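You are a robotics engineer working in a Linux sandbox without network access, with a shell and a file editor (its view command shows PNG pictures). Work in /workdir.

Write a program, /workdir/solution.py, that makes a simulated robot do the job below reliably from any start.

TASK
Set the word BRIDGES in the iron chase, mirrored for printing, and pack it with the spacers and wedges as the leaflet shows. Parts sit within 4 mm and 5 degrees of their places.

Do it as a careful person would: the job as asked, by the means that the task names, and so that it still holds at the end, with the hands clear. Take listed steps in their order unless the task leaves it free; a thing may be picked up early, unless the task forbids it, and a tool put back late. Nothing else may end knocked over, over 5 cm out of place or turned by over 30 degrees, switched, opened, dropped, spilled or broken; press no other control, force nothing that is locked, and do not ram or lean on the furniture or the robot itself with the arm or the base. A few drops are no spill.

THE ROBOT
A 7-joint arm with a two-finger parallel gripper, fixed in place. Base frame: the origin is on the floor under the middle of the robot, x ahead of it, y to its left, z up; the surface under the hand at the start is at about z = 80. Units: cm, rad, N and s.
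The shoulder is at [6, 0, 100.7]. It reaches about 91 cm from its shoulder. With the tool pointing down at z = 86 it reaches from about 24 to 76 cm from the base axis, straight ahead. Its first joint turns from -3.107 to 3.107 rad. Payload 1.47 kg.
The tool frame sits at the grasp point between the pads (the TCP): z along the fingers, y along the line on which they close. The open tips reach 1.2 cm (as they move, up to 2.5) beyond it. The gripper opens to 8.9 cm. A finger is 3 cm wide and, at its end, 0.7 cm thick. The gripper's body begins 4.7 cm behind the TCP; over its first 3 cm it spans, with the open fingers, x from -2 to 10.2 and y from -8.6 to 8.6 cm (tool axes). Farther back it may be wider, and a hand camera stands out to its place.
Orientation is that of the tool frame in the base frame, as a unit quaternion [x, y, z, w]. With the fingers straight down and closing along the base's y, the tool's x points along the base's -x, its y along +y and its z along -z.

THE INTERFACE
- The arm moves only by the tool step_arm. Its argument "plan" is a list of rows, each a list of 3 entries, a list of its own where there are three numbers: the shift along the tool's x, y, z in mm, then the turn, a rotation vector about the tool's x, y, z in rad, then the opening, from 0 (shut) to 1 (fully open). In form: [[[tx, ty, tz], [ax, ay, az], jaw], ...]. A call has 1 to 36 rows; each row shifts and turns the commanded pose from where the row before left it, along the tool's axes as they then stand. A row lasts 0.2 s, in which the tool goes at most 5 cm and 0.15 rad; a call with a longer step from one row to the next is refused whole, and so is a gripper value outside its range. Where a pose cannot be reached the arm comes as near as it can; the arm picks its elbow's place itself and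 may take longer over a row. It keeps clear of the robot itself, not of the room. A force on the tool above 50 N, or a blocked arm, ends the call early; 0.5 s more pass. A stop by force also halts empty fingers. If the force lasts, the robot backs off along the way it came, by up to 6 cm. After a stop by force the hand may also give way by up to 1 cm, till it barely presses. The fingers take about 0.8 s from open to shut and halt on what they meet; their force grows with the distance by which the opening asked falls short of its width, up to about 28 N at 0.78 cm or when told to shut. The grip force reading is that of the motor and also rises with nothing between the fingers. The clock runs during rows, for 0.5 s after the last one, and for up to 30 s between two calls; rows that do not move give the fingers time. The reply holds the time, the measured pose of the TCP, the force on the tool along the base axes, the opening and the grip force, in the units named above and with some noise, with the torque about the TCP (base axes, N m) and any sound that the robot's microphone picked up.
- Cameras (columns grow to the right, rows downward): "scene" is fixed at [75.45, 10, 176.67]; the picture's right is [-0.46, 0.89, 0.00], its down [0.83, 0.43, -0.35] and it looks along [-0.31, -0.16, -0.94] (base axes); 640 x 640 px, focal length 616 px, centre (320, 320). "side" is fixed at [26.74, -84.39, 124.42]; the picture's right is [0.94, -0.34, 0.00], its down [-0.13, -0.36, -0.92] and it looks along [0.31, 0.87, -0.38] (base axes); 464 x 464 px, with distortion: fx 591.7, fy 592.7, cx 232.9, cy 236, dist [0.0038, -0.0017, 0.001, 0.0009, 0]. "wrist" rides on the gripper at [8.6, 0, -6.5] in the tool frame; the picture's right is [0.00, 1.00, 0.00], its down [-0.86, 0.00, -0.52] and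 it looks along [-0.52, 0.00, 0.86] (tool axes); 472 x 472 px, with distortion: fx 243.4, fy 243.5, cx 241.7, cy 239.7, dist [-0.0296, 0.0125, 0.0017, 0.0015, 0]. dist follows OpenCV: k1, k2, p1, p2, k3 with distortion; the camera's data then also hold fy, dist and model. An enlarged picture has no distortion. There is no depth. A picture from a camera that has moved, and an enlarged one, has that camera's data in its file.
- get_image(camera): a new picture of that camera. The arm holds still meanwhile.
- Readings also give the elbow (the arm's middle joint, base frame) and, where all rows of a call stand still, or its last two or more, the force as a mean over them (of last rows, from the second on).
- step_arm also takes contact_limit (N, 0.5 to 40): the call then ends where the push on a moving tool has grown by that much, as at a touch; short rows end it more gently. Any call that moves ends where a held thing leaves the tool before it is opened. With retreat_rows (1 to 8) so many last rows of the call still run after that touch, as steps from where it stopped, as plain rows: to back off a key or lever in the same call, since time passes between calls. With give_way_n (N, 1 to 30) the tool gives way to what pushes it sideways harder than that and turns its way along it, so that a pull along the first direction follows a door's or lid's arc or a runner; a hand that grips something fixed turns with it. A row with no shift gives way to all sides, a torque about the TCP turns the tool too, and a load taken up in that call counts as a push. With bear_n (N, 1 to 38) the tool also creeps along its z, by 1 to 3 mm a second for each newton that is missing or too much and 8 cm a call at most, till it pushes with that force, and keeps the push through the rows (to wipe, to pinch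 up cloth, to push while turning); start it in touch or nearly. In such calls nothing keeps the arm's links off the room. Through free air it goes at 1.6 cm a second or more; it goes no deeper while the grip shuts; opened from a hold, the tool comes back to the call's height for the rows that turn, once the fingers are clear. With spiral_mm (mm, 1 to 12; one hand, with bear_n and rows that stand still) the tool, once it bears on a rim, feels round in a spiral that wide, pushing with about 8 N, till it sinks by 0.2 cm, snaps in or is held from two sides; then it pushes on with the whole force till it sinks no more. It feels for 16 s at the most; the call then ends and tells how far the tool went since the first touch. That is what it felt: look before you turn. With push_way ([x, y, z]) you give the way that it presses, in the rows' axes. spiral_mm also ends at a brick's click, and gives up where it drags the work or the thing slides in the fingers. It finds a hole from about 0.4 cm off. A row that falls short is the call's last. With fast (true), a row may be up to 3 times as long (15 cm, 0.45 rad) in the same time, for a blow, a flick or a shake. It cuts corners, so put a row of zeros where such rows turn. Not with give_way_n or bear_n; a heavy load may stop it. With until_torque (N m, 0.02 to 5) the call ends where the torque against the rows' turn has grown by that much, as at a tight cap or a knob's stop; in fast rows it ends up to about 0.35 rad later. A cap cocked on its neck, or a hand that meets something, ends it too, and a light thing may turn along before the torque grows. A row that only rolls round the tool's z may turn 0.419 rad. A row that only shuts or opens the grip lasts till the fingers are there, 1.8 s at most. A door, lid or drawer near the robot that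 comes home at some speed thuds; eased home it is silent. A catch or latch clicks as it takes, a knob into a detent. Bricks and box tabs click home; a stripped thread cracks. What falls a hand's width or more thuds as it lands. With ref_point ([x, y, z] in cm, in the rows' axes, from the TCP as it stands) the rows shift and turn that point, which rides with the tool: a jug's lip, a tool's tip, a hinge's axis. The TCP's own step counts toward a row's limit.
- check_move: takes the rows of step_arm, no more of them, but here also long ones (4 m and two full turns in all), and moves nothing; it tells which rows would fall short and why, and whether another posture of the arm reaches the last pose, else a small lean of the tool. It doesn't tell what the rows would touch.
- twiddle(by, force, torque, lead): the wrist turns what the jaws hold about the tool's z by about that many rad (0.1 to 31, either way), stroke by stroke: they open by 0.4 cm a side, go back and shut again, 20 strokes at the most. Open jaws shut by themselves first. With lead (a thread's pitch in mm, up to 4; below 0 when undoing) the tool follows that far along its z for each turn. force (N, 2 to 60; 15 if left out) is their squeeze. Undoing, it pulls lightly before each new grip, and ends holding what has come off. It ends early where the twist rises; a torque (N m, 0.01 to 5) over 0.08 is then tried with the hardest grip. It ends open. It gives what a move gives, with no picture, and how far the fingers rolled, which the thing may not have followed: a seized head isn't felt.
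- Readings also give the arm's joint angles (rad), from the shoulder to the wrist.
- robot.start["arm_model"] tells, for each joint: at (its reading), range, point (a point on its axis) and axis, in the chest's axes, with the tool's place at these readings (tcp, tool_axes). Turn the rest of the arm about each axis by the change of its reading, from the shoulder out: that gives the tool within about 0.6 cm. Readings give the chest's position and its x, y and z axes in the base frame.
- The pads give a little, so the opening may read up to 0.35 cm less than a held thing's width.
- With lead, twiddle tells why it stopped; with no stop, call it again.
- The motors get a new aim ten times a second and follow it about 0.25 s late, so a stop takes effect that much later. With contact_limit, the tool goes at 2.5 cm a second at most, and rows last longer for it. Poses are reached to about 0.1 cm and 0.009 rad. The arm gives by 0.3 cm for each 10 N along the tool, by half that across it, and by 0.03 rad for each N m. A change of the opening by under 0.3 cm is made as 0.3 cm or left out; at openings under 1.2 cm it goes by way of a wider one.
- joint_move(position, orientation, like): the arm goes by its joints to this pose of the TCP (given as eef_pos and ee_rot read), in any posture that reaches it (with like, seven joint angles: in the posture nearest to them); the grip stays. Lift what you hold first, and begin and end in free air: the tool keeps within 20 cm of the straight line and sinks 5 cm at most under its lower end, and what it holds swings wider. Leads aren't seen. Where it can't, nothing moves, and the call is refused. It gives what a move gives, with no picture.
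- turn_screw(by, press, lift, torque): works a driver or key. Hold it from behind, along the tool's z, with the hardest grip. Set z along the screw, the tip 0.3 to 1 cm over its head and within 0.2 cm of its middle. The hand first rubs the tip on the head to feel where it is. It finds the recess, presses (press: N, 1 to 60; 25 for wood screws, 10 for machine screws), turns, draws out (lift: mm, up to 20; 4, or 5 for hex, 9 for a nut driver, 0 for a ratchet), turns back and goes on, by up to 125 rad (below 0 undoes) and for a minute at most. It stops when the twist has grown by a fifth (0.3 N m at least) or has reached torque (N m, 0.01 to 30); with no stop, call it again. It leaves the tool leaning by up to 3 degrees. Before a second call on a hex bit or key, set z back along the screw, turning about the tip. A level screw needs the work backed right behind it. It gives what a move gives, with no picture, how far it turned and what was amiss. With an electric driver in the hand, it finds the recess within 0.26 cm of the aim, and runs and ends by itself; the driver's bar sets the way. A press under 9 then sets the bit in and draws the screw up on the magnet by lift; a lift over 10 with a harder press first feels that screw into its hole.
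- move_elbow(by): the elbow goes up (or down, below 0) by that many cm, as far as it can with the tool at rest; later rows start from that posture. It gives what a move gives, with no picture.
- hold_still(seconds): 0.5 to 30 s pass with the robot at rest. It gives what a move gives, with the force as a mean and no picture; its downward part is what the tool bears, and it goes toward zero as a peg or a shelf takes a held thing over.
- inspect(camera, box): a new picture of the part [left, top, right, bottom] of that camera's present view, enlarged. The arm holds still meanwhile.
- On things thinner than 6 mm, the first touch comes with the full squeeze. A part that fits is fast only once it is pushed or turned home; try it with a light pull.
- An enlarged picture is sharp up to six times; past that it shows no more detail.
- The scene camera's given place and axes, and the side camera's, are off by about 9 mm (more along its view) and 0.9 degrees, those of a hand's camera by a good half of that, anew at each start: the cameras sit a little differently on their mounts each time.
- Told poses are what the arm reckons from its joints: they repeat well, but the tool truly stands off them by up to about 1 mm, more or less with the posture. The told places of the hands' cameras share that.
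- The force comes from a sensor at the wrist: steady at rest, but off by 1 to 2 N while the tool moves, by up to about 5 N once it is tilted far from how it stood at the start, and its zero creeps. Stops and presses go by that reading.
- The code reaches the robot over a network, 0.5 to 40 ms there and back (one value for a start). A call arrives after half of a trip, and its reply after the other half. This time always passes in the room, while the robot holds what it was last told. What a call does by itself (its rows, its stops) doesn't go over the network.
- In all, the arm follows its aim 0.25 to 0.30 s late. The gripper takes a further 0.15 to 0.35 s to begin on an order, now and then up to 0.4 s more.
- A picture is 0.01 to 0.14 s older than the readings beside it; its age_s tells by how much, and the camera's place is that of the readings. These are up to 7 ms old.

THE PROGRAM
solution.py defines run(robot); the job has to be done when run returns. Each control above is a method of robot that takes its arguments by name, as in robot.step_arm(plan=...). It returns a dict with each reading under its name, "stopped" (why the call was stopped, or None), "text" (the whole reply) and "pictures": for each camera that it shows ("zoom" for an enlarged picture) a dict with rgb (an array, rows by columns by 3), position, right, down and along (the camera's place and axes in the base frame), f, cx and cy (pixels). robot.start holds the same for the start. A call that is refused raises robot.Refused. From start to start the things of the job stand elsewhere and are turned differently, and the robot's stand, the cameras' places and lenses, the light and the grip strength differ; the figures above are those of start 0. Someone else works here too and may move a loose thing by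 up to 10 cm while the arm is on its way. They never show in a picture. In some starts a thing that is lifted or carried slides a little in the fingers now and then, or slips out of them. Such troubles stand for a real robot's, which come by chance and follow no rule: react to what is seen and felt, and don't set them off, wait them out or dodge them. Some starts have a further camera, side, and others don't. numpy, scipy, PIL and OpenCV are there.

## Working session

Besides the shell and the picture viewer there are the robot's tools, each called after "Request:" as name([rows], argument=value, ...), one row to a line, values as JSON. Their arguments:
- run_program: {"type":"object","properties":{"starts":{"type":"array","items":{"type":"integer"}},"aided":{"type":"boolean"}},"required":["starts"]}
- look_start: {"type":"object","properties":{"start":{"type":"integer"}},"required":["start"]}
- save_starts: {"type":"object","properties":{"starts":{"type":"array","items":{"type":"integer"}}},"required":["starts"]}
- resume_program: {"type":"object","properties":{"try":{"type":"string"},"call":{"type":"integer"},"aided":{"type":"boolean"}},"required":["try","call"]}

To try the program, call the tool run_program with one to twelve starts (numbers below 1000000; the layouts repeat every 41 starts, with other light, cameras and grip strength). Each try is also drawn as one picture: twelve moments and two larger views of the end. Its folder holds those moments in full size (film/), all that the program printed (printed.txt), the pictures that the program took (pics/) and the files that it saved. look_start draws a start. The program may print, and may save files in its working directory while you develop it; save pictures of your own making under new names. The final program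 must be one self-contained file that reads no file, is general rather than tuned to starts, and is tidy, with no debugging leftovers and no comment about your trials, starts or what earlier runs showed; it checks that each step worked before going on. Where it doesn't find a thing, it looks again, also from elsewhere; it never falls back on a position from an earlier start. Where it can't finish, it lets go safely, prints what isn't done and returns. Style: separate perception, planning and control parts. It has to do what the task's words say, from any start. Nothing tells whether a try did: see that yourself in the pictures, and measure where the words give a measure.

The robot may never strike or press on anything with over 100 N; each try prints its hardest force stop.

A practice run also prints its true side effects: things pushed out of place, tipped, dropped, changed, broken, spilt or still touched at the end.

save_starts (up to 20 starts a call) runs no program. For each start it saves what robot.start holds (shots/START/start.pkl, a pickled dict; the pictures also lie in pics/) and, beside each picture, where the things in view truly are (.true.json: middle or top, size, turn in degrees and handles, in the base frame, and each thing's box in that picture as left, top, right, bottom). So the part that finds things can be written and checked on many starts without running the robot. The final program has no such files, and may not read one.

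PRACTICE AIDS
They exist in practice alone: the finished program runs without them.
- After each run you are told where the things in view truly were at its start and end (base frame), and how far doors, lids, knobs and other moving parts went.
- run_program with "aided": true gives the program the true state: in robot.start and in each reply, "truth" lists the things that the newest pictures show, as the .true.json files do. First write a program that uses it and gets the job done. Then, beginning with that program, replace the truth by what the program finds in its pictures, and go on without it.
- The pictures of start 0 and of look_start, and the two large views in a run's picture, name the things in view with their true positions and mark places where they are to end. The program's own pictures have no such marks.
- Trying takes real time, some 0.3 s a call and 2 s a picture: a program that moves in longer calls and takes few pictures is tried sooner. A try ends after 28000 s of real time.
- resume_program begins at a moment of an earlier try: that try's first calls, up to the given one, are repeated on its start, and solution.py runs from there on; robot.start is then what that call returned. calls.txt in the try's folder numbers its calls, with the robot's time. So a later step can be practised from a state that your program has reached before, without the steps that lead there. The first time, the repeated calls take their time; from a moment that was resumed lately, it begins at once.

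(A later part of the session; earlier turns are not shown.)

Request:
run_program(starts=[26,27,28,29,30])

```text
start 26: the program ran to its end; ended at 954 s after 656 calls; force stops 0; side effects: none; picture: runs/039_start26/film.png
truly, at the start (base frame, cm): long spacer middle [65.6, -22.8, 82.3], turned -90.0 degrees; letter b block middle [50.6, 27.4, 82.7], turned 135.0 degrees; letter r block middle [72.8, 34.0, 81.2], turned -139.0 degrees; letter i block middle [58.0, 19.5, 82.7], turned 3.0 degrees; letter d block middle [51.8, 34.6, 82.7], turned -15.0 degrees; letter g block middle [54.6, 17.9, 82.7], turned -87.0 degrees; letter e block middle [71.7, 23.4, 81.1], turned 0.0 degrees; letter s block middle [50.8, -24.3, 82.7], turned 20.0 degrees; short spacer middle [54.1, -17.1, 82.3], turned 32.0 degrees; long spacer middle [60.9, -22.8, 82.3], turned -90.0 degrees; short wedge middle [52.5, 8.4, 83.4], turned -90.0 degrees; long wedge middle [52.5, -4.1, 83.4], turned -90.0 degrees
truly, at the end (base frame, cm): long spacer middle [65.8, 0.9, 82.7], turned -90.0 degrees; letter b block middle [63.1, -7.8, 83.1], turned -90.0 degrees; letter r block middle [63.1, -5.1, 83.1], turned -90.0 degrees; letter i block middle [63.1, -3.1, 83.1], turned 90.0 degrees; letter d block middle [63.1, -1.1, 83.1], turned -90.0 degrees; letter g block middle [63.1, 1.8, 83.1], turned -90.0 degrees; letter e block middle [63.1, 4.3, 83.1], turned -90.0 degrees; letter s block middle [63.1, 6.6, 83.1], turned 90.0 degrees; short spacer middle [63.1, 8.5, 82.7], turned 0.0 degrees; long spacer middle [60.4, 0.9, 82.7], turned -89.0 degrees; short wedge middle [63.1, 10.1, 83.8], turned 180.0 degrees; long wedge middle [59.0, 0.9, 83.8], turned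 -90.0 degrees; typesetting board middle [59.1, 0.9, 80.7], turned -90.0 degrees; iron chase middle [62.3, 0.9, 82.1], turned -90.0 degrees; printing forme leaflet middle [79.4, -0.5, 93.3], turned -90.0 degrees
truly, parts that move: label printer print key slides from 0 (shut) to 3 (open) mm: -0 at the start, -0 to -0 on the way, -0 at the end; label printer delete key slides from 0 (shut) to 3 (open) mm: -0 at the start, -0 to -0 on the way, -0 at the end
BRIDGES is set and packed.

start 27: the program ran to its end; ended at 865 s after 593 calls; force stops 0; side effects: none; picture: runs/039_start27/film.png
truly, at the start (base frame, cm): long spacer middle [56.0, -24.1, 82.3], turned 91.0 degrees; letter b block middle [45.8, 32.3, 82.7], turned 117.0 degrees; letter r block middle [64.0, 32.7, 81.2], turned 14.0 degrees; letter i block middle [49.2, 23.6, 82.7], turned -168.0 degrees; letter d block middle [40.6, 35.1, 82.7], turned 114.0 degrees; letter g block middle [44.3, 23.3, 82.7], turned -101.0 degrees; letter e block middle [55.0, 31.5, 82.7], turned -63.0 degrees; letter s block middle [45.7, -19.3, 82.7], turned 171.0 degrees; short spacer middle [40.8, -13.3, 82.3], turned 8.0 degrees; long spacer middle [50.9, -17.8, 82.3], turned -90.0 degrees; short wedge middle [42.5, 13.4, 83.4], turned -90.0 degrees; long wedge middle [42.5, 0.9, 83.4], turned -90.0 degrees; iron chase middle [52.3, 5.9, 82.1], turned -90.0 degrees; typesetting board middle [49.1, 5.9, 80.7], turned -90.0 degrees; printing forme leaflet middle [69.4, 4.5, 93.3], turned -90.0 degrees
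truly, at the end (base frame, cm): long spacer middle [50.4, 5.9, 82.7], turned 91.0 degrees; letter b block middle [53.1, -2.8, 83.1], turned -90.0 degrees; letter r block middle [53.1, -0.1, 83.1], turned -90.0 degrees; letter i block middle [53.1, 1.9, 83.1], turned -90.0 degrees; letter d block middle [53.1, 3.9, 83.1], turned -90.0 degrees; letter g block middle [53.1, 6.8, 83.1], turned -90.0 degrees; letter e block middle [53.1, 9.3, 83.1], turned -90.0 degrees; letter s block middle [53.1, 11.6, 83.1], turned 90.0 degrees; short spacer middle [53.1, 13.6, 82.7], turned 0.0 degrees; long spacer middle [55.8, 5.9, 82.7], turned -90.0 degrees; short wedge middle [53.0, 15.2, 83.8], turned -180.0 degrees; long wedge middle [49.0, 5.9, 83.8], turned -90.0 degrees; iron chase middle [52.3, 5.9, 82.1], turned -90.0 degrees; typesetting board middle [49.1, 5.9, 80.7], turned -90.0 degrees; printing forme leaflet middle [69.4, 4.5, 93.3], turned -90.0 degrees
truly, parts that move: embossing press lever turns from 0 (shut) to 48 (open) degrees: -0 at the start, -0 to -0 on the way, -0 at the end; label printer print key slides from 0 (shut) to 3 (open) mm: -0 at the start, -0 to -0 on the way, -0 at the end; booklet stapler lever turns from 0 (shut) to 48 (open) degrees: -0 at the start, -0 to -0 on the way, -0 at the end; eyelet press lever turns from 0 (shut) to 48 (open) degrees: -0 at the start, -0 to -0 on the way, -0 at the end; label printer delete key slides from 0 (shut) to 3 (open) mm: -0 at the start, -0 to -0 on the way, -0 at the end
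BRIDGES is set and packed.

start 28: the program ran to its end; ended at 999 s after 696 calls; force stops 0; side effects: none; picture: runs/039_start28/film.png
truly, at the start (base frame, cm): long spacer middle [70.6, -22.8, 82.3], turned -90.0 degrees; letter b block middle [59.4, 29.5, 82.7], turned -158.0 degrees; letter r block middle [73.4, 25.8, 82.7], turned 98.0 degrees; letter i block middle [68.5, 21.5, 82.7], turned -114.0 degrees; letter d block middle [62.5, 37.7, 81.5], turned 177.0 degrees; letter g block middle [60.5, 18.7, 82.7], turned 144.0 degrees; letter e block middle [79.0, 29.6, 81.2], turned -50.0 degrees; letter s block middle [57.0, -22.6, 82.7], turned 162.0 degrees; short spacer middle [55.6, -15.1, 82.3], turned 173.0 degrees; long spacer middle [65.9, -22.8, 82.3], turned -90.0 degrees; short wedge middle [57.5, 8.4, 83.4], turned -90.0 degrees; long wedge middle [57.5, -4.1, 83.4], turned -90.0 degrees; typesetting board middle [64.1, 0.9, 80.7], turned -90.0 degrees; iron chase middle [67.3, 0.9, 82.1], turned -90.0 degrees; booklet middle [70.0, -46.0, 80.3], turned -97.0 degrees; booklet middle [70.0, -46.0, 80.1], turned -86.0 degrees
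truly, at the end (base frame, cm): long spacer middle [70.8, 0.9, 82.7], turned -90.0 degrees; letter b block middle [68.1, -7.8, 83.1], turned -90.0 degrees; letter r block middle [68.1, -5.1, 83.1], turned -90.0 degrees; letter i block middle [68.1, -3.1, 83.1], turned 90.0 degrees; letter d block middle [68.1, -1.1, 83.1], turned -90.0 degrees; letter g block middle [68.1, 1.8, 83.1], turned -90.0 degrees; letter e block middle [68.1, 4.3, 83.1], turned -90.0 degrees; letter s block middle [68.1, 6.6, 83.1], turned 90.0 degrees; short spacer middle [68.1, 8.5, 82.7], turned -180.0 degrees; long spacer middle [65.4, 1.0, 82.7], turned -89.0 degrees; short wedge middle [68.0, 10.1, 83.8], turned 0.0 degrees; long wedge middle [63.9, 0.9, 83.8], turned -90.0 degrees; typesetting board middle [64.1, 0.9, 80.7], turned -90.0 degrees; iron chase middle [67.3, 0.9, 82.1], turned -90.0 degrees
truly, parts that move: label printer print key slides from 0 (shut) to 3 (open) mm: -0 at the start, -0 to -0 on the way, -0 at the end
Looking again: the long spacer slipped out.
BRIDGES is set and packed.

start 29: the program ran to its end; ended at 1023 s after 717 calls; force stops 0; side effects: none; picture: runs/039_start29/film.png
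truly, at the start (base frame, cm): long spacer middle [55.6, -22.8, 82.3], turned -90.0 degrees; letter b block middle [40.3, 26.5, 82.7], turned -65.0 degrees; letter r block middle [54.9, 33.3, 82.7], turned 27.0 degrees; letter i block middle [49.7, 16.6, 82.7], turned 56.0 degrees; letter d block middle [44.3, 34.8, 82.7], turned -102.0 degrees; letter g block middle [44.6, 17.9, 82.7], turned -87.0 degrees; letter e block middle [61.9, 26.0, 81.1], turned -116.0 degrees; letter s block middle [43.1, -29.3, 82.7], turned 96.0 degrees; short spacer middle [42.6, -14.2, 82.3], turned -9.0 degrees; long spacer middle [50.9, -22.8, 82.3], turned -90.0 degrees; short wedge middle [42.5, 8.4, 83.4], turned -90.0 degrees; long wedge middle [40.4, -17.8, 83.4], turned -177.0 degrees; booklet middle [55.0, -46.0, 80.3], turned -97.0 degrees; booklet middle [55.0, -46.0, 80.1], turned -86.0 degrees; iron chase middle [52.3, 0.9, 82.1], turned -90.0 degrees; typesetting board middle [49.1, 0.9, 80.7], turned -90.0 degrees
truly, at the end (base frame, cm): long spacer middle [55.8, 0.9, 82.7], turned -90.0 degrees; letter b block middle [53.1, -7.8, 83.1], turned -90.0 degrees; letter r block middle [53.1, -5.1, 83.1], turned -90.0 degrees; letter i block middle [53.1, -3.1, 83.1], turned -90.0 degrees; letter d block middle [53.1, -1.1, 83.1], turned -90.0 degrees; letter g block middle [53.1, 1.8, 83.1], turned -90.0 degrees; letter e block middle [53.1, 4.3, 83.1], turned -90.0 degrees; letter s block middle [53.1, 6.6, 83.1], turned 90.0 degrees; short spacer middle [53.1, 8.5, 82.7], turned 0.0 degrees; long spacer middle [50.4, 0.9, 82.7], turned -89.0 degrees; short wedge middle [53.1, 10.1, 83.8], turned 0.0 degrees; long wedge middle [49.0, 0.9, 83.8], turned -90.0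 degrees; iron chase middle [52.3, 0.9, 82.1], turned -90.0 degrees; typesetting board middle [49.1, 0.9, 80.7], turned -90.0 degrees; printing forme leaflet middle [69.4, -0.5, 93.3], turned -90.0 degrees
truly, parts that move: embossing press lever turns from 0 (shut) to 48 (open) degrees: -0 at the start, -0 to -0 on the way, -0 at the end; label printer print key slides from 0 (shut) to 3 (open) mm: -0 at the start, -0 to -0 on the way, -0 at the end
Looking again: the long spacer is no longer there.
Looking again: the short wedge slipped out.
BRIDGES is set and packed.

start 30: the program ran to its end; ended at 796 s after 557 calls; force stops 0; side effects: none; picture: runs/039_start30/film.png
truly, at the start (base frame, cm): long spacer middle [55.6, -32.8, 82.3], turned -90.0 degrees; letter b block middle [41.9, 18.9, 82.7], turned 76.0 degrees; letter r block middle [61.5, 21.2, 81.2], turned -171.0 degrees; letter i block middle [49.9, 9.4, 82.7], turned -64.0 degrees; letter d block middle [38.6, 24.2, 82.3], turned 116.0 degrees; letter g block middle [41.3, 10.1, 82.7], turned -84.0 degrees; letter e block middle [52.7, 22.6, 82.7], turned 157.0 degrees; letter s block middle [41.4, -37.9, 82.7], turned 88.0 degrees; short spacer middle [45.1, -30.6, 82.3], turned -2.0 degrees; long spacer middle [50.9, -32.8, 82.3], turned -90.0 degrees; short wedge middle [42.5, -1.6, 83.4], turned -90.0 degrees; long wedge middle [42.5, -14.1, 83.4], turned -90.0 degrees; iron chase middle [52.3, -9.1, 82.1], turned -90.0 degrees; typesetting board middle [49.1, -9.1, 80.7], turned -90.0 degrees; printing forme leaflet middle [69.4, -10.5, 93.3], turned -90.0 degrees; loan card middle [53.0, 30.0, 80.1], turned -180.0 degrees
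truly, at the end (base frame, cm): long spacer middle [55.8, -9.1, 82.7], turned -90.0 degrees; letter b block middle [53.1, -17.8, 83.1], turned -90.0 degrees; letter r block middle [53.1, -15.1, 83.1], turned -90.0 degrees; letter i block middle [53.1, -13.1, 83.1], turned -90.0 degrees; letter d block middle [53.1, -11.1, 83.1], turned -90.0 degrees; letter g block middle [53.1, -8.2, 83.1], turned -90.0 degrees; letter e block middle [53.1, -5.7, 83.1], turned -90.0 degrees; letter s block middle [53.1, -3.4, 83.1], turned 90.0 degrees; short spacer middle [53.1, -1.5, 82.7], turned 0.0 degrees; long spacer middle [50.4, -9.1, 82.7], turned -89.0 degrees; short wedge middle [53.0, 0.1, 83.8], turned 180.0 degrees; long wedge middle [49.0, -9.1, 83.8], turned -90.0 degrees; iron chase middle [52.3, -9.1, 82.1], turned -90.0 degrees; typesetting board middle [49.1, -9.1, 80.7], turned -90.0 degrees; printing forme leaflet middle [69.4, -10.5, 93.3], turned -90.0 degrees; loan card middle [53.0, 30.0, 80.1], turned -180.0 degrees
truly, parts that move: label printer print key slides from 0 (shut) to 3 (open) mm: -0 at the start, -0 to -0 on the way, -0 at the end; eyelet press lever turns from 0 (shut) to 48 (open) degrees: -0 at the start, -0 to -0 on the way, -0 at the end; booklet stapler lever turns from 0 (shut) to 48 (open) degrees: -0 at the start, -0 to -0 on the way, -0 at the end
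BRIDGES is set and packed.
```

```bash
cd /workdir && md5sum solution.py /tmp/solution_v10.py
```

```text
87097f427624d946809570ebae292c33  solution.py
87097f427624d946809570ebae292c33  /tmp/solution_v10.py
```

Request:
run_program(starts=[31,32,33,34,35])

```text
start 31: the program ran to its end; ended at 984 s after 692 calls; force stops 0; side effects: none; picture: runs/040_start31/film.png
truly, at the start (base frame, cm): long spacer middle [55.6, -37.8, 82.3], turned -90.0 degrees; letter b block middle [40.4, 12.3, 82.7], turned 53.0 degrees; letter r block middle [61.2, 15.5, 81.2], turned -57.0 degrees; letter i block middle [51.6, 0.8, 82.7], turned -85.0 degrees; letter d block middle [41.6, 22.3, 81.9], turned -144.0 degrees; letter g block middle [44.9, 3.7, 82.7], turned -167.0 degrees; letter e block middle [48.4, 11.6, 82.7], turned -79.0 degrees; letter s block middle [43.4, -36.9, 82.7], turned 35.0 degrees; short spacer middle [61.1, -42.6, 80.6], turned 172.0 degrees; long spacer middle [50.9, -37.8, 82.3], turned -90.0 degrees; short wedge middle [42.5, -6.6, 83.4], turned -90.0 degrees; long wedge middle [42.5, -19.1, 83.4], turned -90.0 degrees; loan card middle [53.0, 25.0, 80.1], turned -180.0 degrees; ink pad middle [57.0, 38.0, 80.8], turned -90.0 degrees; rubber stamp middle [67.0, 26.0, 83.9], turned 90.0 degrees
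truly, at the end (base frame, cm): long spacer middle [55.8, -14.1, 82.7], turned -90.0 degrees; letter b block middle [53.1, -22.8, 83.1], turned -90.0 degrees; letter r block middle [53.1, -20.1, 83.1], turned -90.0 degrees; letter i block middle [53.1, -18.1, 83.1], turned -90.0 degrees; letter d block middle [53.1, -16.1, 83.1], turned -90.0 degrees; letter g block middle [53.1, -13.2, 83.1], turned -90.0 degrees; letter e block middle [53.1, -10.7, 83.1], turned -90.0 degrees; letter s block middle [53.1, -8.4, 83.1], turned 90.0 degrees; short spacer middle [53.1, -6.5, 82.7], turned -180.0 degrees; long spacer middle [50.4, -14.1, 82.7], turned -89.0 degrees; short wedge middle [53.0, -4.8, 83.8], turned 0.0 degrees; long wedge middle [49.0, -14.1, 83.8], turned -90.0 degrees; iron chase middle [52.3, -14.1, 82.1], turned -90.0 degrees; typesetting board middle [49.1, -14.1, 80.7], turned -90.0 degrees; printing forme leaflet middle [69.4, -15.5, 93.3], turned -90.0 degrees; loan card middle [53.0, 25.0, 80.1], turned -180.0 degrees
truly, parts that move: label printer print key slides from 0 (shut) to 3 (open) mm: -0 at the start, -0 to -0 on the way, -0 at the end; booklet stapler lever turns from 0 (shut) to 48 (open) degrees: -0 at the start, -0 to -0 on the way, -0 at the end
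Looking again: the short spacer slipped out.
Looking again: the short spacer slipped out.
BRIDGES is set and packed.

start 32: the program ran to its end; ended at 894 s after 601 calls; force stops 0; side effects: none; picture: runs/040_start32/film.png
truly, at the start (base frame, cm): long spacer middle [60.6, -22.8, 82.3], turned -90.0 degrees; letter b block middle [47.9, 29.4, 82.7], turned -39.0 degrees; letter r block middle [66.7, 30.9, 81.2], turned 163.0 degrees; letter i block middle [58.6, 17.9, 82.7], turned -88.0 degrees; letter d block middle [40.5, 35.0, 81.2], turned -26.0 degrees; letter g block middle [51.1, 17.3, 82.7], turned 177.0 degrees; letter e block middle [57.3, 29.5, 82.7], turned 99.0 degrees; letter s block middle [44.8, -26.1, 82.7], turned 133.0 degrees; short spacer middle [45.8, -35.0, 80.8], turned -147.0 degrees; long spacer middle [55.9, -22.8, 82.3], turned -90.0 degrees; short wedge middle [47.1, 9.7, 83.4], turned 76.0 degrees; long wedge middle [47.5, -4.1, 83.4], turned -90.0 degrees; typesetting board middle [54.1, 0.9, 80.7], turned -90.0 degrees; iron chase middle [57.3, 0.9, 82.1], turned -90.0 degrees
truly, at the end (base frame, cm): long spacer middle [60.8, 0.9, 82.7], turned -90.0 degrees; letter b block middle [58.1, -7.8, 83.1], turned -90.0 degrees; letter r block middle [58.1, -5.2, 83.1], turned -90.0 degrees; letter i block middle [58.1, -3.2, 83.1], turned -90.0 degrees; letter d block middle [58.1, -1.1, 83.1], turned -90.0 degrees; letter g block middle [58.1, 1.7, 83.1], turned -90.0 degrees; letter e block middle [58.1, 4.3, 83.1], turned -90.0 degrees; letter s block middle [58.1, 6.6, 83.1], turned 90.0 degrees; short spacer middle [58.1, 8.5, 82.7], turned 0.0 degrees; long spacer middle [55.4, 0.9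, 82.7], turned -89.0 degrees; short wedge middle [58.0, 10.0, 83.8], turned 0.0 degrees; long wedge middle [54.0, 0.9, 83.8], turned -90.0 degrees; typesetting board middle [54.1, 0.9, 80.7], turned -90.0 degrees; iron chase middle [57.3, 0.9, 82.1], turned -90.0 degrees; printing forme leaflet middle [74.4, -0.5, 93.3], turned -90.0 degrees
truly, parts that move: label printer print key slides from 0 (shut) to 3 (open) mm: -0 at the start, -0 to -0 on the way, -0 at the end; label printer delete key slides from 0 (shut) to 3 (open) mm: -0 at the start, -0 to -0 on the way, -0 at the end
BRIDGES is set and packed.

start 33: the program ran to its end; ended at 831 s after 579 calls; force stops 0; side effects: none; picture: runs/040_start33/film.png
truly, at the start (base frame, cm): long spacer middle [65.6, -27.8, 82.3], turned -90.0 degrees; letter b block middle [50.6, 19.3, 82.7], turned 88.0 degrees; letter r block middle [64.5, 25.8, 82.7], turned 22.0 degrees; letter i block middle [64.7, 11.5, 82.7], turned 73.0 degrees; letter d block middle [50.5, 32.3, 81.9], turned -13.0 degrees; letter g block middle [50.8, 14.2, 82.7], turned 158.0 degrees; letter e block middle [62.6, 18.8, 82.7], turned 165.0 degrees; letter s block middle [50.2, -30.0, 82.7], turned 6.0 degrees; short spacer middle [53.6, -22.6, 82.3], turned -90.0 degrees; long spacer middle [60.9, -27.8, 82.3], turned -90.0 degrees; short wedge middle [55.8, 15.6, 83.4], turned 160.0 degrees; long wedge middle [52.5, -9.1, 83.4], turned -90.0 degrees; typesetting board middle [59.1, -4.1, 80.7], turned -90.0 degrees; iron chase middle [62.3, -4.1, 82.1], turned -90.0 degrees
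truly, at the end (base frame, cm): long spacer middle [65.8, -4.1, 82.7], turned -90.0 degrees; letter b block middle [63.1, -12.8, 83.1], turned -90.0 degrees; letter r block middle [63.1, -10.1, 83.1], turned -90.0 degrees; letter i block middle [63.1, -8.1, 83.1], turned 90.0 degrees; letter d block middle [63.1, -6.1, 83.1], turned -90.0 degrees; letter g block middle [63.1, -3.2, 83.1], turned -90.0 degrees; letter e block middle [63.1, -0.7, 83.1], turned -90.0 degrees; letter s block middle [63.1, 1.6, 83.1], turned 90.0 degrees; short spacer middle [63.1, 3.5, 82.7], turned -180.0 degrees; long spacer middle [60.4, -4.1, 82.7], turned -89.0 degrees; short wedge middle [63.0, 5.1, 83.8], turned -180.0 degrees; long wedge middle [59.0, -4.1, 83.8], turned -89.0 degrees; typesetting board middle [59.1, -4.1, 80.7], turned -90.0 degrees; iron chase middle [62.3, -4.1, 82.1], turned -90.0 degrees; printing forme leaflet middle [79.4, -5.5, 93.3], turned -90.0 degrees
truly, parts that move: embossing press lever turns from 0 (shut) to 48 (open) degrees: -0 at the start, -0 to -0 on the way, -0 at the end; label printer print key slides from 0 (shut) to 3 (open) mm: -0 at the start, -0 to -0 on the way, -0 at the end; hole punch lever turns from 0 (shut) to 48 (open) degrees: -0 at the start, -0 to -0 on the way, -0 at the end
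BRIDGES is set and packed.

start 34: the program ran to its end; ended at 908 s after 654 calls; force stops 0; side effects: none; picture: runs/040_start34/film.png
truly, at the start (base frame, cm): long spacer middle [55.6, -27.8, 82.3], turned -90.0 degrees; letter b block middle [40.9, 23.4, 82.7], turned -104.0 degrees; letter r block middle [55.3, 25.3, 82.7], turned -1.0 degrees; letter i block middle [49.4, 16.0, 82.7], turned -53.0 degrees; letter d block middle [39.8, 27.8, 82.7], turned -53.0 degrees; letter g block middle [44.6, 12.9, 82.7], turned -87.0 degrees; letter e block middle [55.7, 18.5, 82.7], turned -4.0 degrees; letter s block middle [40.3, -31.0, 82.7], turned -145.0 degrees; short spacer middle [43.6, -24.4, 82.3], turned 105.0 degrees; long spacer middle [48.6, -35.1, 82.3], turned 84.0 degrees; short wedge middle [42.5, 3.4, 83.4], turned -90.0 degrees; long wedge middle [42.5, -9.1, 83.4], turned -90.0 degrees; iron chase middle [52.3, -4.1, 82.1], turned -90.0 degrees; typesetting board middle [49.1, -4.1, 80.7], turned -90.0 degrees; printing forme leaflet middle [69.4, -5.5, 93.3], turned -90.0 degrees
truly, at the end (base frame, cm): long spacer middle [55.8, -4.1, 82.7], turned -90.0 degrees; letter b block middle [53.1, -12.8, 83.1], turned -90.0 degrees; letter r block middle [53.1, -10.1, 83.1], turned -90.0 degrees; letter i block middle [53.1, -8.1, 83.1], turned -90.0 degrees; letter d block middle [53.1, -6.1, 83.1], turned -90.0 degrees; letter g block middle [53.1, -3.2, 83.1], turned -90.0 degrees; letter e block middle [53.1, -0.7, 83.1], turned -90.0 degrees; letter s block middle [53.1, 1.6, 83.1], turned -90.0 degrees; short spacer middle [53.1, 3.5, 82.7], turned 180.0 degrees; long spacer middle [50.4, -4.1, 82.7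], turned 91.0 degrees; short wedge middle [53.0, 5.2, 83.8], turned 0.0 degrees; long wedge middle [49.0, -4.0, 83.8], turned -90.0 degrees; iron chase middle [52.3, -4.1, 82.1], turned -90.0 degrees; typesetting board middle [49.1, -4.1, 80.7], turned -90.0 degrees; printing forme leaflet middle [69.4, -5.5, 93.3], turned -90.0 degrees
truly, parts that move: label printer print key slides from 0 (shut) to 3 (open) mm: -0 at the start, -0 to -0 on the way, -0 at the end
BRIDGES is set and packed.

start 35: the program ran to its end; ended at 857 s after 597 calls; force stops 0; side effects: none; picture: runs/040_start35/film.png
truly, at the start (base frame, cm): long spacer middle [60.6, -37.8, 82.3], turned -90.0 degrees; letter b block middle [46.8, 12.1, 82.7], turned 50.0 degrees; letter r block middle [67.1, 8.7, 81.2], turned 68.0 degrees; letter i block middle [56.1, 6.0, 82.7], turned 106.0 degrees; letter d block middle [51.0, 21.5, 82.1], turned -51.0 degrees; letter g block middle [46.3, 4.5, 82.7], turned 23.0 degrees; letter e block middle [59.1, 14.4, 82.7], turned -60.0 degrees; letter s block middle [47.4, -46.5, 82.7], turned -158.0 degrees; short spacer middle [47.8, -37.7, 82.3], turned -2.0 degrees; long spacer middle [55.9, -37.8, 82.3], turned -90.0 degrees; short wedge middle [47.5, -6.6, 83.4], turned -90.0 degrees; long wedge middle [47.5, -19.1, 83.4], turned -90.0 degrees
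truly, at the end (base frame, cm): long spacer middle [60.8, -14.1, 82.7], turned -90.0 degrees; letter b block middle [58.1, -22.8, 83.1], turned -90.0 degrees; letter r block middle [58.1, -20.1, 83.1], turned -90.0 degrees; letter i block middle [58.1, -18.1, 83.1], turned 90.0 degrees; letter d block middle [58.1, -16.1, 83.1], turned -90.0 degrees; letter g block middle [58.1, -13.2, 83.1], turned -90.0 degrees; letter e block middle [58.1, -10.7, 83.1], turned -90.0 degrees; letter s block middle [58.1, -8.4, 83.1], turned -90.0 degrees; short spacer middle [58.1, -6.5, 82.7], turned 0.0 degrees; long spacer middle [55.4, -14.1, 82.7], turned -89.0 degrees; short wedge middle [58.0, -4.9, 83.8], turned 180.0 degrees; long wedge middle [53.9, -14.1, 83.8], turned -90.0 degrees; typesetting board middle [54.1, -14.1, 80.7], turned -90.0 degrees; iron chase middle [57.3, -14.1, 82.1], turned -90.0 degrees; printing forme leaflet middle [74.4, -15.5, 93.3], turned -90.0 degrees; loan card middle [58.0, 25.1, 80.1], turned 180.0 degrees
truly, parts that move: label printer print key slides from 0 (shut) to 3 (open) mm: -0 at the start, -0 to -0 on the way, -0 at the end
BRIDGES is set and packed.
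```

```bash
cd /workdir && md5sum solution.py /tmp/solution_v10.py
```

```text
87097f427624d946809570ebae292c33  solution.py
87097f427624d946809570ebae292c33  /tmp/solution_v10.py
```

Request:
run_program(starts=[36,37,38,39,40])

```text
start 36: the program ran to its end; ended at 1088 s after 765 calls; force stops 0; side effects: none; picture: runs/041_start36/film.png
truly, at the start (base frame, cm): long spacer middle [67.2, -23.8, 82.3], turned -90.0 degrees; letter b block middle [59.6, 26.5, 82.7], turned -179.0 degrees; letter r block middle [68.5, 34.3, 82.7], turned 23.0 degrees; letter i block middle [63.8, 18.6, 82.7], turned 177.0 degrees; letter d block middle [52.3, 35.9, 81.4], turned 4.0 degrees; letter g block middle [59.6, 17.9, 82.7], turned -87.0 degrees; letter e block middle [77.3, 29.7, 81.2], turned 49.0 degrees; letter s block middle [56.4, -23.8, 82.7], turned 84.0 degrees; short spacer middle [73.4, -24.1, 82.3], turned -5.0 degrees; long spacer middle [55.2, -31.2, 82.3], turned 160.0 degrees; short wedge middle [57.5, 8.4, 83.4], turned -90.0 degrees; long wedge middle [57.5, -4.1, 83.4], turned -90.0 degrees; typesetting board middle [64.1, 0.9, 80.7], turned -90.0 degrees; iron chase middle [67.3, 0.9, 82.1], turned -90.0 degrees; printing forme leaflet middle [84.4, -0.5, 93.3], turned -90.0 degrees
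truly, at the end (base frame, cm): long spacer middle [70.8, 0.9, 82.7], turned -90.0 degrees; letter b block middle [68.1, -7.8, 83.1], turned -90.0 degrees; letter r block middle [68.1, -5.1, 83.1], turned -90.0 degrees; letter i block middle [68.1, -3.1, 83.1], turned 90.0 degrees; letter d block middle [68.1, -1.1, 83.1], turned -90.0 degrees; letter g block middle [68.1, 1.8, 83.1], turned -90.0 degrees; letter e block middle [68.1, 4.3, 83.1], turned -90.0 degrees; letter s block middle [68.1, 6.6, 83.1], turned 90.0 degrees; short spacer middle [68.1, 8.5, 82.7], turned 0.0 degrees; long spacer middle [65.4, 0.9, 82.7], turned 91.0 degrees; short wedge middle [68.0, 10.1, 83.8], turned 0.0 degrees; long wedge middle [63.9, 0.9, 83.8], turned -90.0 degrees; typesetting board middle [64.1, 0.9, 80.7], turned -90.0 degrees; iron chase middle [67.3, 0.9, 82.1], turned -90.0 degrees
truly, parts that move: label printer print key slides from 0 (shut) to 3 (open) mm: -0 at the start, -0 to -0 on the way, -0 at the end
Looking again: the letter I is no longer there.
Looking again: the letter G slipped out.
BRIDGES is set and packed.

start 37: the program ran to its end; ended at 928 s after 649 calls; force stops 0; side effects: none; picture: runs/041_start37/film.png
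truly, at the start (base frame, cm): long spacer middle [64.1, -36.2, 82.3], turned 82.0 degrees; letter b block middle [50.0, 24.5, 82.7], turned 2.0 degrees; letter r block middle [65.2, 25.5, 82.7], turned 149.0 degrees; letter i block middle [58.6, 13.0, 82.7], turned 2.0 degrees; letter d block middle [51.5, 32.6, 81.2], turned -110.0 degrees; letter g block middle [52.8, 17.1, 82.7], turned 13.0 degrees; letter e block middle [72.7, 28.2, 81.2], turned -147.0 degrees; letter s block middle [53.1, -27.8, 82.7], turned 72.0 degrees; short spacer middle [54.2, -18.2, 82.3], turned -123.0 degrees; long spacer middle [60.9, -27.8, 82.3], turned -90.0 degrees; short wedge middle [52.5, 3.4, 83.4], turned -90.0 degrees; long wedge middle [52.5, -9.1, 83.4], turned -90.0 degrees; loan card middle [63.0, 35.0, 80.1], turned -180.0 degrees
truly, at the end (base frame, cm): long spacer middle [60.4, -4.0, 82.7], turned 91.0 degrees; letter b block middle [63.1, -12.8, 83.1], turned -90.0 degrees; letter r block middle [63.1, -10.1, 83.1], turned -90.0 degrees; letter i block middle [63.1, -8.1, 83.1], turned 90.0 degrees; letter d block middle [63.1, -6.1, 83.1], turned -90.0 degrees; letter g block middle [63.1, -3.2, 83.1], turned -90.0 degrees; letter e block middle [63.1, -0.7, 83.1], turned -90.0 degrees; letter s block middle [63.1, 1.6, 83.1], turned 90.0 degrees; short spacer middle [63.1, 3.5, 82.7], turned 0.0 degrees; long spacer middle [65.8, -4.0, 82.7], turned -90.0 degrees; short wedge middle [63.0, 5.0, 83.8], turned 180.0 degrees; long wedge middle [59.0, -4.1, 83.8], turned -90.0 degrees; typesetting board middle [59.1, -4.1, 80.7], turned -90.0 degrees; iron chase middle [62.3, -4.1, 82.1], turned -90.0 degrees; printing forme leaflet middle [79.4, -5.5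, 93.3], turned -90.0 degrees
truly, parts that move: embossing press lever turns from 0 (shut) to 48 (open) degrees: -0 at the start, -0 to -0 on the way, -0 at the end; label printer print key slides from 0 (shut) to 3 (open) mm: -0 at the start, -0 to -0 on the way, -0 at the end
Looking again: the long spacer slipped out.
BRIDGES is set and packed.

start 38: the program ran to its end; ended at 940 s after 651 calls; force stops 0; side effects: none; picture: runs/041_start38/film.png
truly, at the start (base frame, cm): long spacer middle [59.4, -30.5, 82.3], turned 92.0 degrees; letter b block middle [49.6, 19.4, 82.7], turned -86.0 degrees; letter r block middle [61.4, 28.0, 82.7], turned -33.0 degrees; letter i block middle [54.8, 11.9, 82.7], turned 78.0 degrees; letter d block middle [41.6, 28.9, 81.4], turned 146.0 degrees; letter g block middle [49.4, 16.0, 82.7], turned 76.0 degrees; letter e block middle [59.4, 19.7, 82.7], turned -22.0 degrees; letter s block middle [45.4, -30.6, 82.7], turned -153.0 degrees; short spacer middle [48.3, -17.4, 82.3], turned -172.0 degrees; long spacer middle [47.3, -41.1, 80.9], turned -19.0 degrees; short wedge middle [47.9, 8.3, 83.4], turned -115.0 degrees; long wedge middle [47.5, -9.1, 83.4], turned -90.0 degrees; iron chase middle [57.3, -4.1, 82.1], turned -90.0 degrees; typesetting board middle [54.1, -4.1, 80.7], turned -90.0 degrees; printing forme leaflet middle [74.4, -5.5, 93.3], turned -90.0 degrees
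truly, at the end (base frame, cm): long spacer middle [60.8, -4.1, 82.7], turned 90.0 degrees; letter b block middle [58.1, -12.8, 83.1], turned -90.0 degrees; letter r block middle [58.1, -10.1, 83.1], turned -90.0 degrees; letter i block middle [58.1, -8.1, 83.1], turned -90.0 degrees; letter d block middle [58.1, -6.1, 83.1], turned -90.0 degrees; letter g block middle [58.1, -3.2, 83.1], turned -90.0 degrees; letter e block middle [58.1, -0.7, 83.1], turned -90.0 degrees; letter s block middle [58.1, 1.7, 83.1], turned -90.0 degrees; short spacer middle [58.1, 3.5, 82.7], turned -180.0 degrees; long spacer middle [55.4, -4.1, 82.7], turned 91.0 degrees; short wedge middle [58.0, 5.1, 83.8], turned -180.0 degrees; long wedge middle [53.9, -4.0, 83.8], turned -90.0 degrees; typesetting board middle [54.1, -4.1, 80.7], turned -90.0 degrees; iron chase middle [57.3, -4.1, 82.1], turned -90.0 degrees; printing forme leaflet middle [74.4, -5.5, 93.3], turned -90.0 degrees
truly, parts that move: label printer print key slides from 0 (shut) to 3 (open) mm: -0 at the start, -0 to -0 on the way, -0 at the end; eyelet press lever turns from 0 (shut) to 48 (open) degrees: -0 at the start, -0 to -0 on the way, -0 at the end; booklet stapler lever turns from 0 (shut) to 48 (open) degrees: -0 at the start, -0 to -0 on the way, -0 at the end; embossing press lever turns from 0 (shut) to 48 (open) degrees: -0 at the start, -0 to -0 on the way, -0 at the end
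Looking again: the letter I is no longer there.
BRIDGES is set and packed.

start 39: the program ran to its end; ended at 1103 s after 742 calls; force stops 0; side effects: none; picture: runs/041_start39/film.png
truly, at the start (base frame, cm): long spacer middle [70.6, -32.8, 82.3], turned -90.0 degrees; letter b block middle [57.0, 17.5, 82.7], turned 93.0 degrees; letter r block middle [73.4, 18.2, 82.7], turned 122.0 degrees; letter i block middle [65.6, 11.0, 82.7], turned 27.0 degrees; letter d block middle [62.2, 27.4, 81.3], turned 23.0 degrees; letter g block middle [59.6, 7.9, 82.7], turned -87.0 degrees; letter e block middle [62.6, 15.7, 82.7], turned -97.0 degrees; letter s block middle [56.1, -33.8, 82.7], turned -27.0 degrees; short spacer middle [75.2, -34.7, 81.6], turned -30.0 degrees; long spacer middle [65.9, -32.8, 82.3], turned -90.0 degrees; short wedge middle [57.5, -1.6, 83.4], turned -90.0 degrees; long wedge middle [57.5, -14.1, 83.4], turned -90.0 degrees
truly, at the end (base frame, cm): long spacer middle [65.4, -9.1, 82.7], turned -89.0 degrees; letter b block middle [68.1, -17.8, 83.1], turned -90.0 degrees; letter r block middle [68.1, -15.1, 83.1], turned -90.0 degrees; letter i block middle [68.1, -13.1, 83.1], turned -90.0 degrees; letter d block middle [68.1, -11.1, 83.1], turned -90.0 degrees; letter g block middle [68.1, -8.2, 83.1], turned -90.0 degrees; letter e block middle [68.1, -5.6, 83.1], turned -90.0 degrees; letter s block middle [68.1, -3.3, 83.1], turned -90.0 degrees; short spacer middle [68.1, -1.4, 82.7], turned 0.0 degrees; long spacer middle [70.8, -9.1, 82.7], turned -90.0 degrees; short wedge middle [68.0, 0.1, 83.8], turned 180.0 degrees; long wedge middle [63.9, -9.1, 83.8], turned -90.0 degrees; typesetting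 board middle [64.1, -9.1, 80.7], turned -90.0 degrees; iron chase middle [67.3, -9.1, 82.1], turned -90.0 degrees
truly, parts that move: label printer print key slides from 0 (shut) to 3 (open) mm: -0 at the start, -0 to -0 on the way, -0 at the end
Looking again: the letter S is no longer there.
BRIDGES is set and packed.

start 40: the program ran to its end; ended at 998 s after 684 calls; force stops 0; side effects: none; picture: runs/041_start40/film.png
truly, at the start (base frame, cm): long spacer middle [69.2, -26.0, 82.3], turned -90.0 degrees; letter b block middle [55.7, 27.6, 82.7], turned -53.0 degrees; letter r block middle [65.8, 29.5, 82.7], turned 180.0 degrees; letter i block middle [69.6, 21.2, 82.7], turned 6.0 degrees; letter d block middle [61.0, 33.6, 82.7], turned -117.0 degrees; letter g block middle [60.6, 28.6, 82.7], turned 157.0 degrees; letter e block middle [76.1, 30.0, 81.2], turned -142.0 degrees; letter s block middle [55.8, -26.0, 82.7], turned 15.0 degrees; short spacer middle [56.5, -30.0, 82.3], turned 29.0 degrees; long spacer middle [62.8, -26.9, 82.3], turned -93.0 degrees; short wedge middle [57.5, 8.4, 83.4], turned -90.0 degrees; long wedge middle [57.5, -4.1, 83.4], turned -90.0 degrees; typesetting board middle [64.1, 0.9, 80.7], turned -90.0 degrees; iron chase middle [67.3, 0.9, 82.1], turned -90.0 degrees
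truly, at the end (base frame, cm): long spacer middle [70.8, 0.9, 82.7], turned -90.0 degrees; letter b block middle [68.1, -7.8, 83.1], turned -90.0 degrees; letter r block middle [68.1, -5.1, 83.1], turned -90.0 degrees; letter i block middle [68.1, -3.1, 83.1], turned -90.0 degrees; letter d block middle [68.1, -1.1, 83.1], turned -90.0 degrees; letter g block middle [68.1, 1.8, 83.1], turned -90.0 degrees; letter e block middle [68.1, 4.3, 83.1], turned -90.0 degrees; letter s block middle [68.1, 6.6, 83.1], turned -90.0 degrees; short spacer middle [68.1, 8.5, 82.7], turned 0.0 degrees; long spacer middle [65.4, 0.9, 82.7], turned -89.0 degrees; short wedge middle [68.0, 10.1, 83.8], turned -180.0 degrees; long wedge middle [64.0, 0.9, 83.8], turned -90.0 degrees; typesetting board middle [64.1, 0.9, 80.7], turned -90.0 degrees; iron chase middle [67.3, 0.9, 82.1], turned -90.0 degrees
truly, parts that move: label printer print key slides from 0 (shut) to 3 (open) mm: -0 at the start, -0 to -0 on the way, -0 at the end; embossing press lever turns from 0 (shut) to 48 (open) degrees: -0 at the start, -0 to -0 on the way, -0 at the end
BRIDGES is set and packed.
```

```bash
cd /workdir && md5sum solution.py /tmp/solution_v10.py; for d in runs/039_* runs/040_* runs/041_*; do echo "$d: $(tr '\n' ' ' < $d/printed.txt)"; done; ls runs/041_start40 runs/041_start40/pics | (head -8; echo ...; tail -4); python3 - <<'E'
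import glob,cv2,numpy as np
ims=[]
for d in sorted(glob.glob('runs/039_*')+glob.glob('runs/04[01]_*')):
    f=sorted(glob.glob(d+'/pics/*.png')+glob.glob(d+'/pics/*.jpg'))
    im=cv2.resize(cv2.imread(f[-1]),(300,300),interpolation=cv2.INTER_AREA); cv2.putText(im,d.split('start')[1],(6,24),0,.8,(0,255,255),2); ims.append(im)
cv2.imwrite('pics/final15.png',np.vstack([np.hstack(ims[i:i+5]) for i in (0,5,10)]))
E
```

```text
87097f427624d946809570ebae292c33  solution.py
87097f427624d946809570ebae292c33  /tmp/solution_v10.py
runs/039_start26: BRIDGES is set and packed. 
runs/039_start27: BRIDGES is set and packed. 
runs/039_start28: Looking again: the long spacer slipped out. BRIDGES is set and packed. 
runs/039_start29: Looking again: the long spacer is no longer there. Looking again: the short wedge slipped out. BRIDGES is set and packed. 
runs/039_start30: BRIDGES is set and packed. 
runs/040_start31: Looking again: the short spacer slipped out. Looking again: the short spacer slipped out. BRIDGES is set and packed. 
runs/040_start32: BRIDGES is set and packed. 
runs/040_start33: BRIDGES is set and packed. 
runs/040_start34: BRIDGES is set and packed. 
runs/040_start35: BRIDGES is set and packed. 
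runs/041_start36: Looking again: the letter I is no longer there. Looking again: the letter G slipped out. BRIDGES is set and packed. 
runs/041_start37: Looking again: the long spacer slipped out. BRIDGES is set and packed. 
runs/041_start38: Looking again: the letter I is no longer there. BRIDGES is set and packed. 
runs/041_start39: Looking again: the letter S is no longer there. BRIDGES is set and packed. 
runs/041_start40: BRIDGES is set and packed. 
runs/041_start40:
calls.txt
film
film.png
pics
printed.txt
solution.py

...
```

```bash
cd /workdir && ls runs/041_start40/pics | wc -l; ls runs/041_start40/film; ls -la pics/final15.png; ls runs/041_start40/pics | tail -3
```

```text
284
00_0s.png
01_27s.png
02_90s.png
03_145s.png
04_187s.png
05_237s.png
06_330s.png
07_409s.png
08_508s.png
09_632s.png
10_875s.png
11_998s.png
-rw-r--r-- 1 agent agent 2287217 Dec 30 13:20 pics/final15.png
727_zoom.png
730_zoom.json
730_zoom.png
```

View /workdir/pics/final15.png

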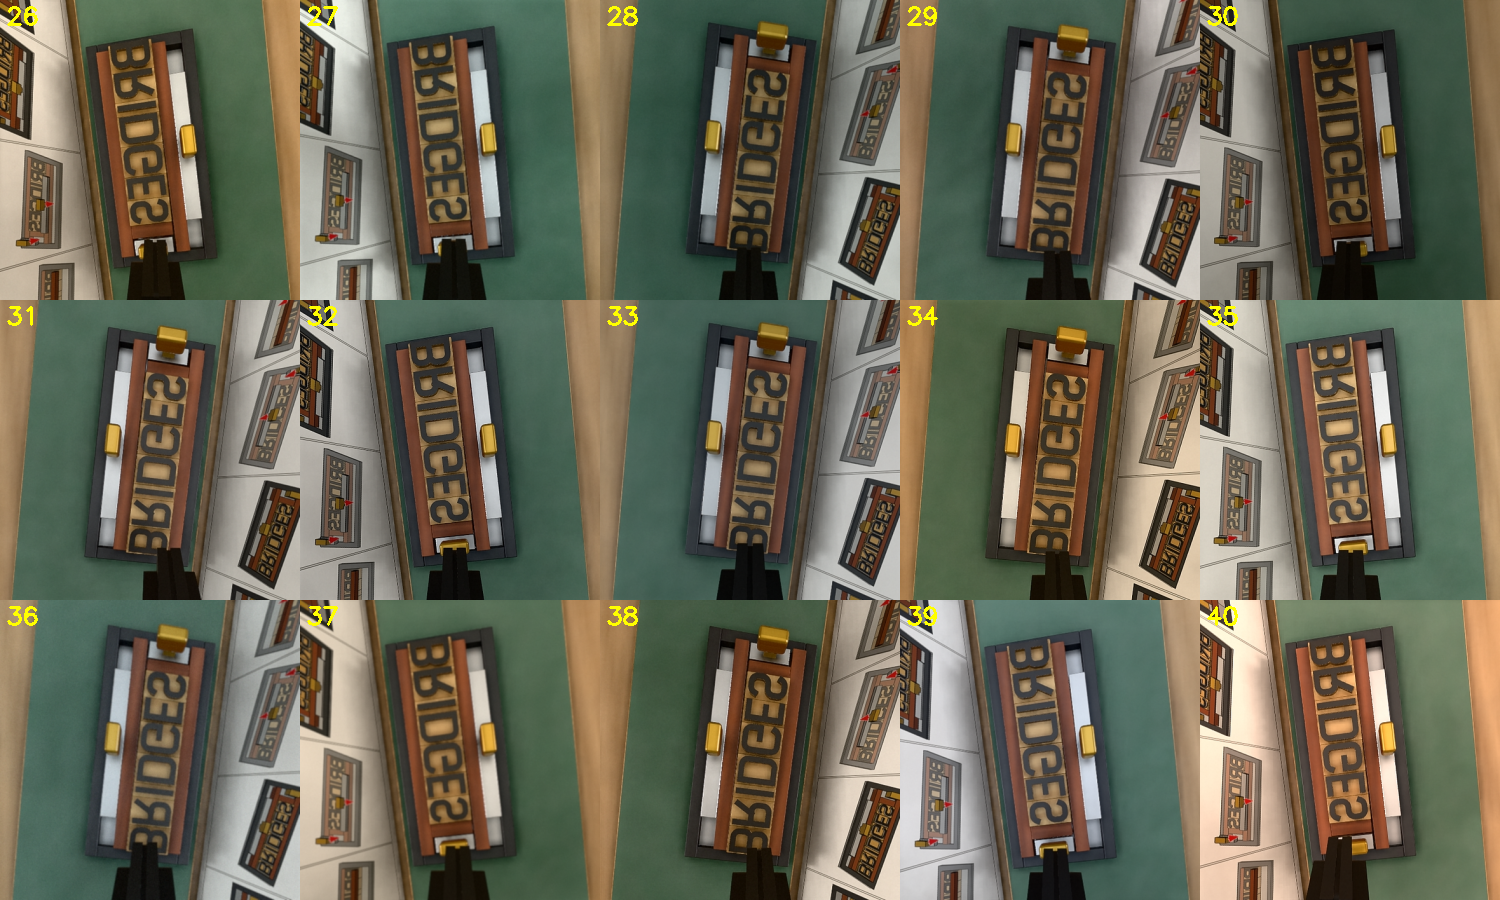

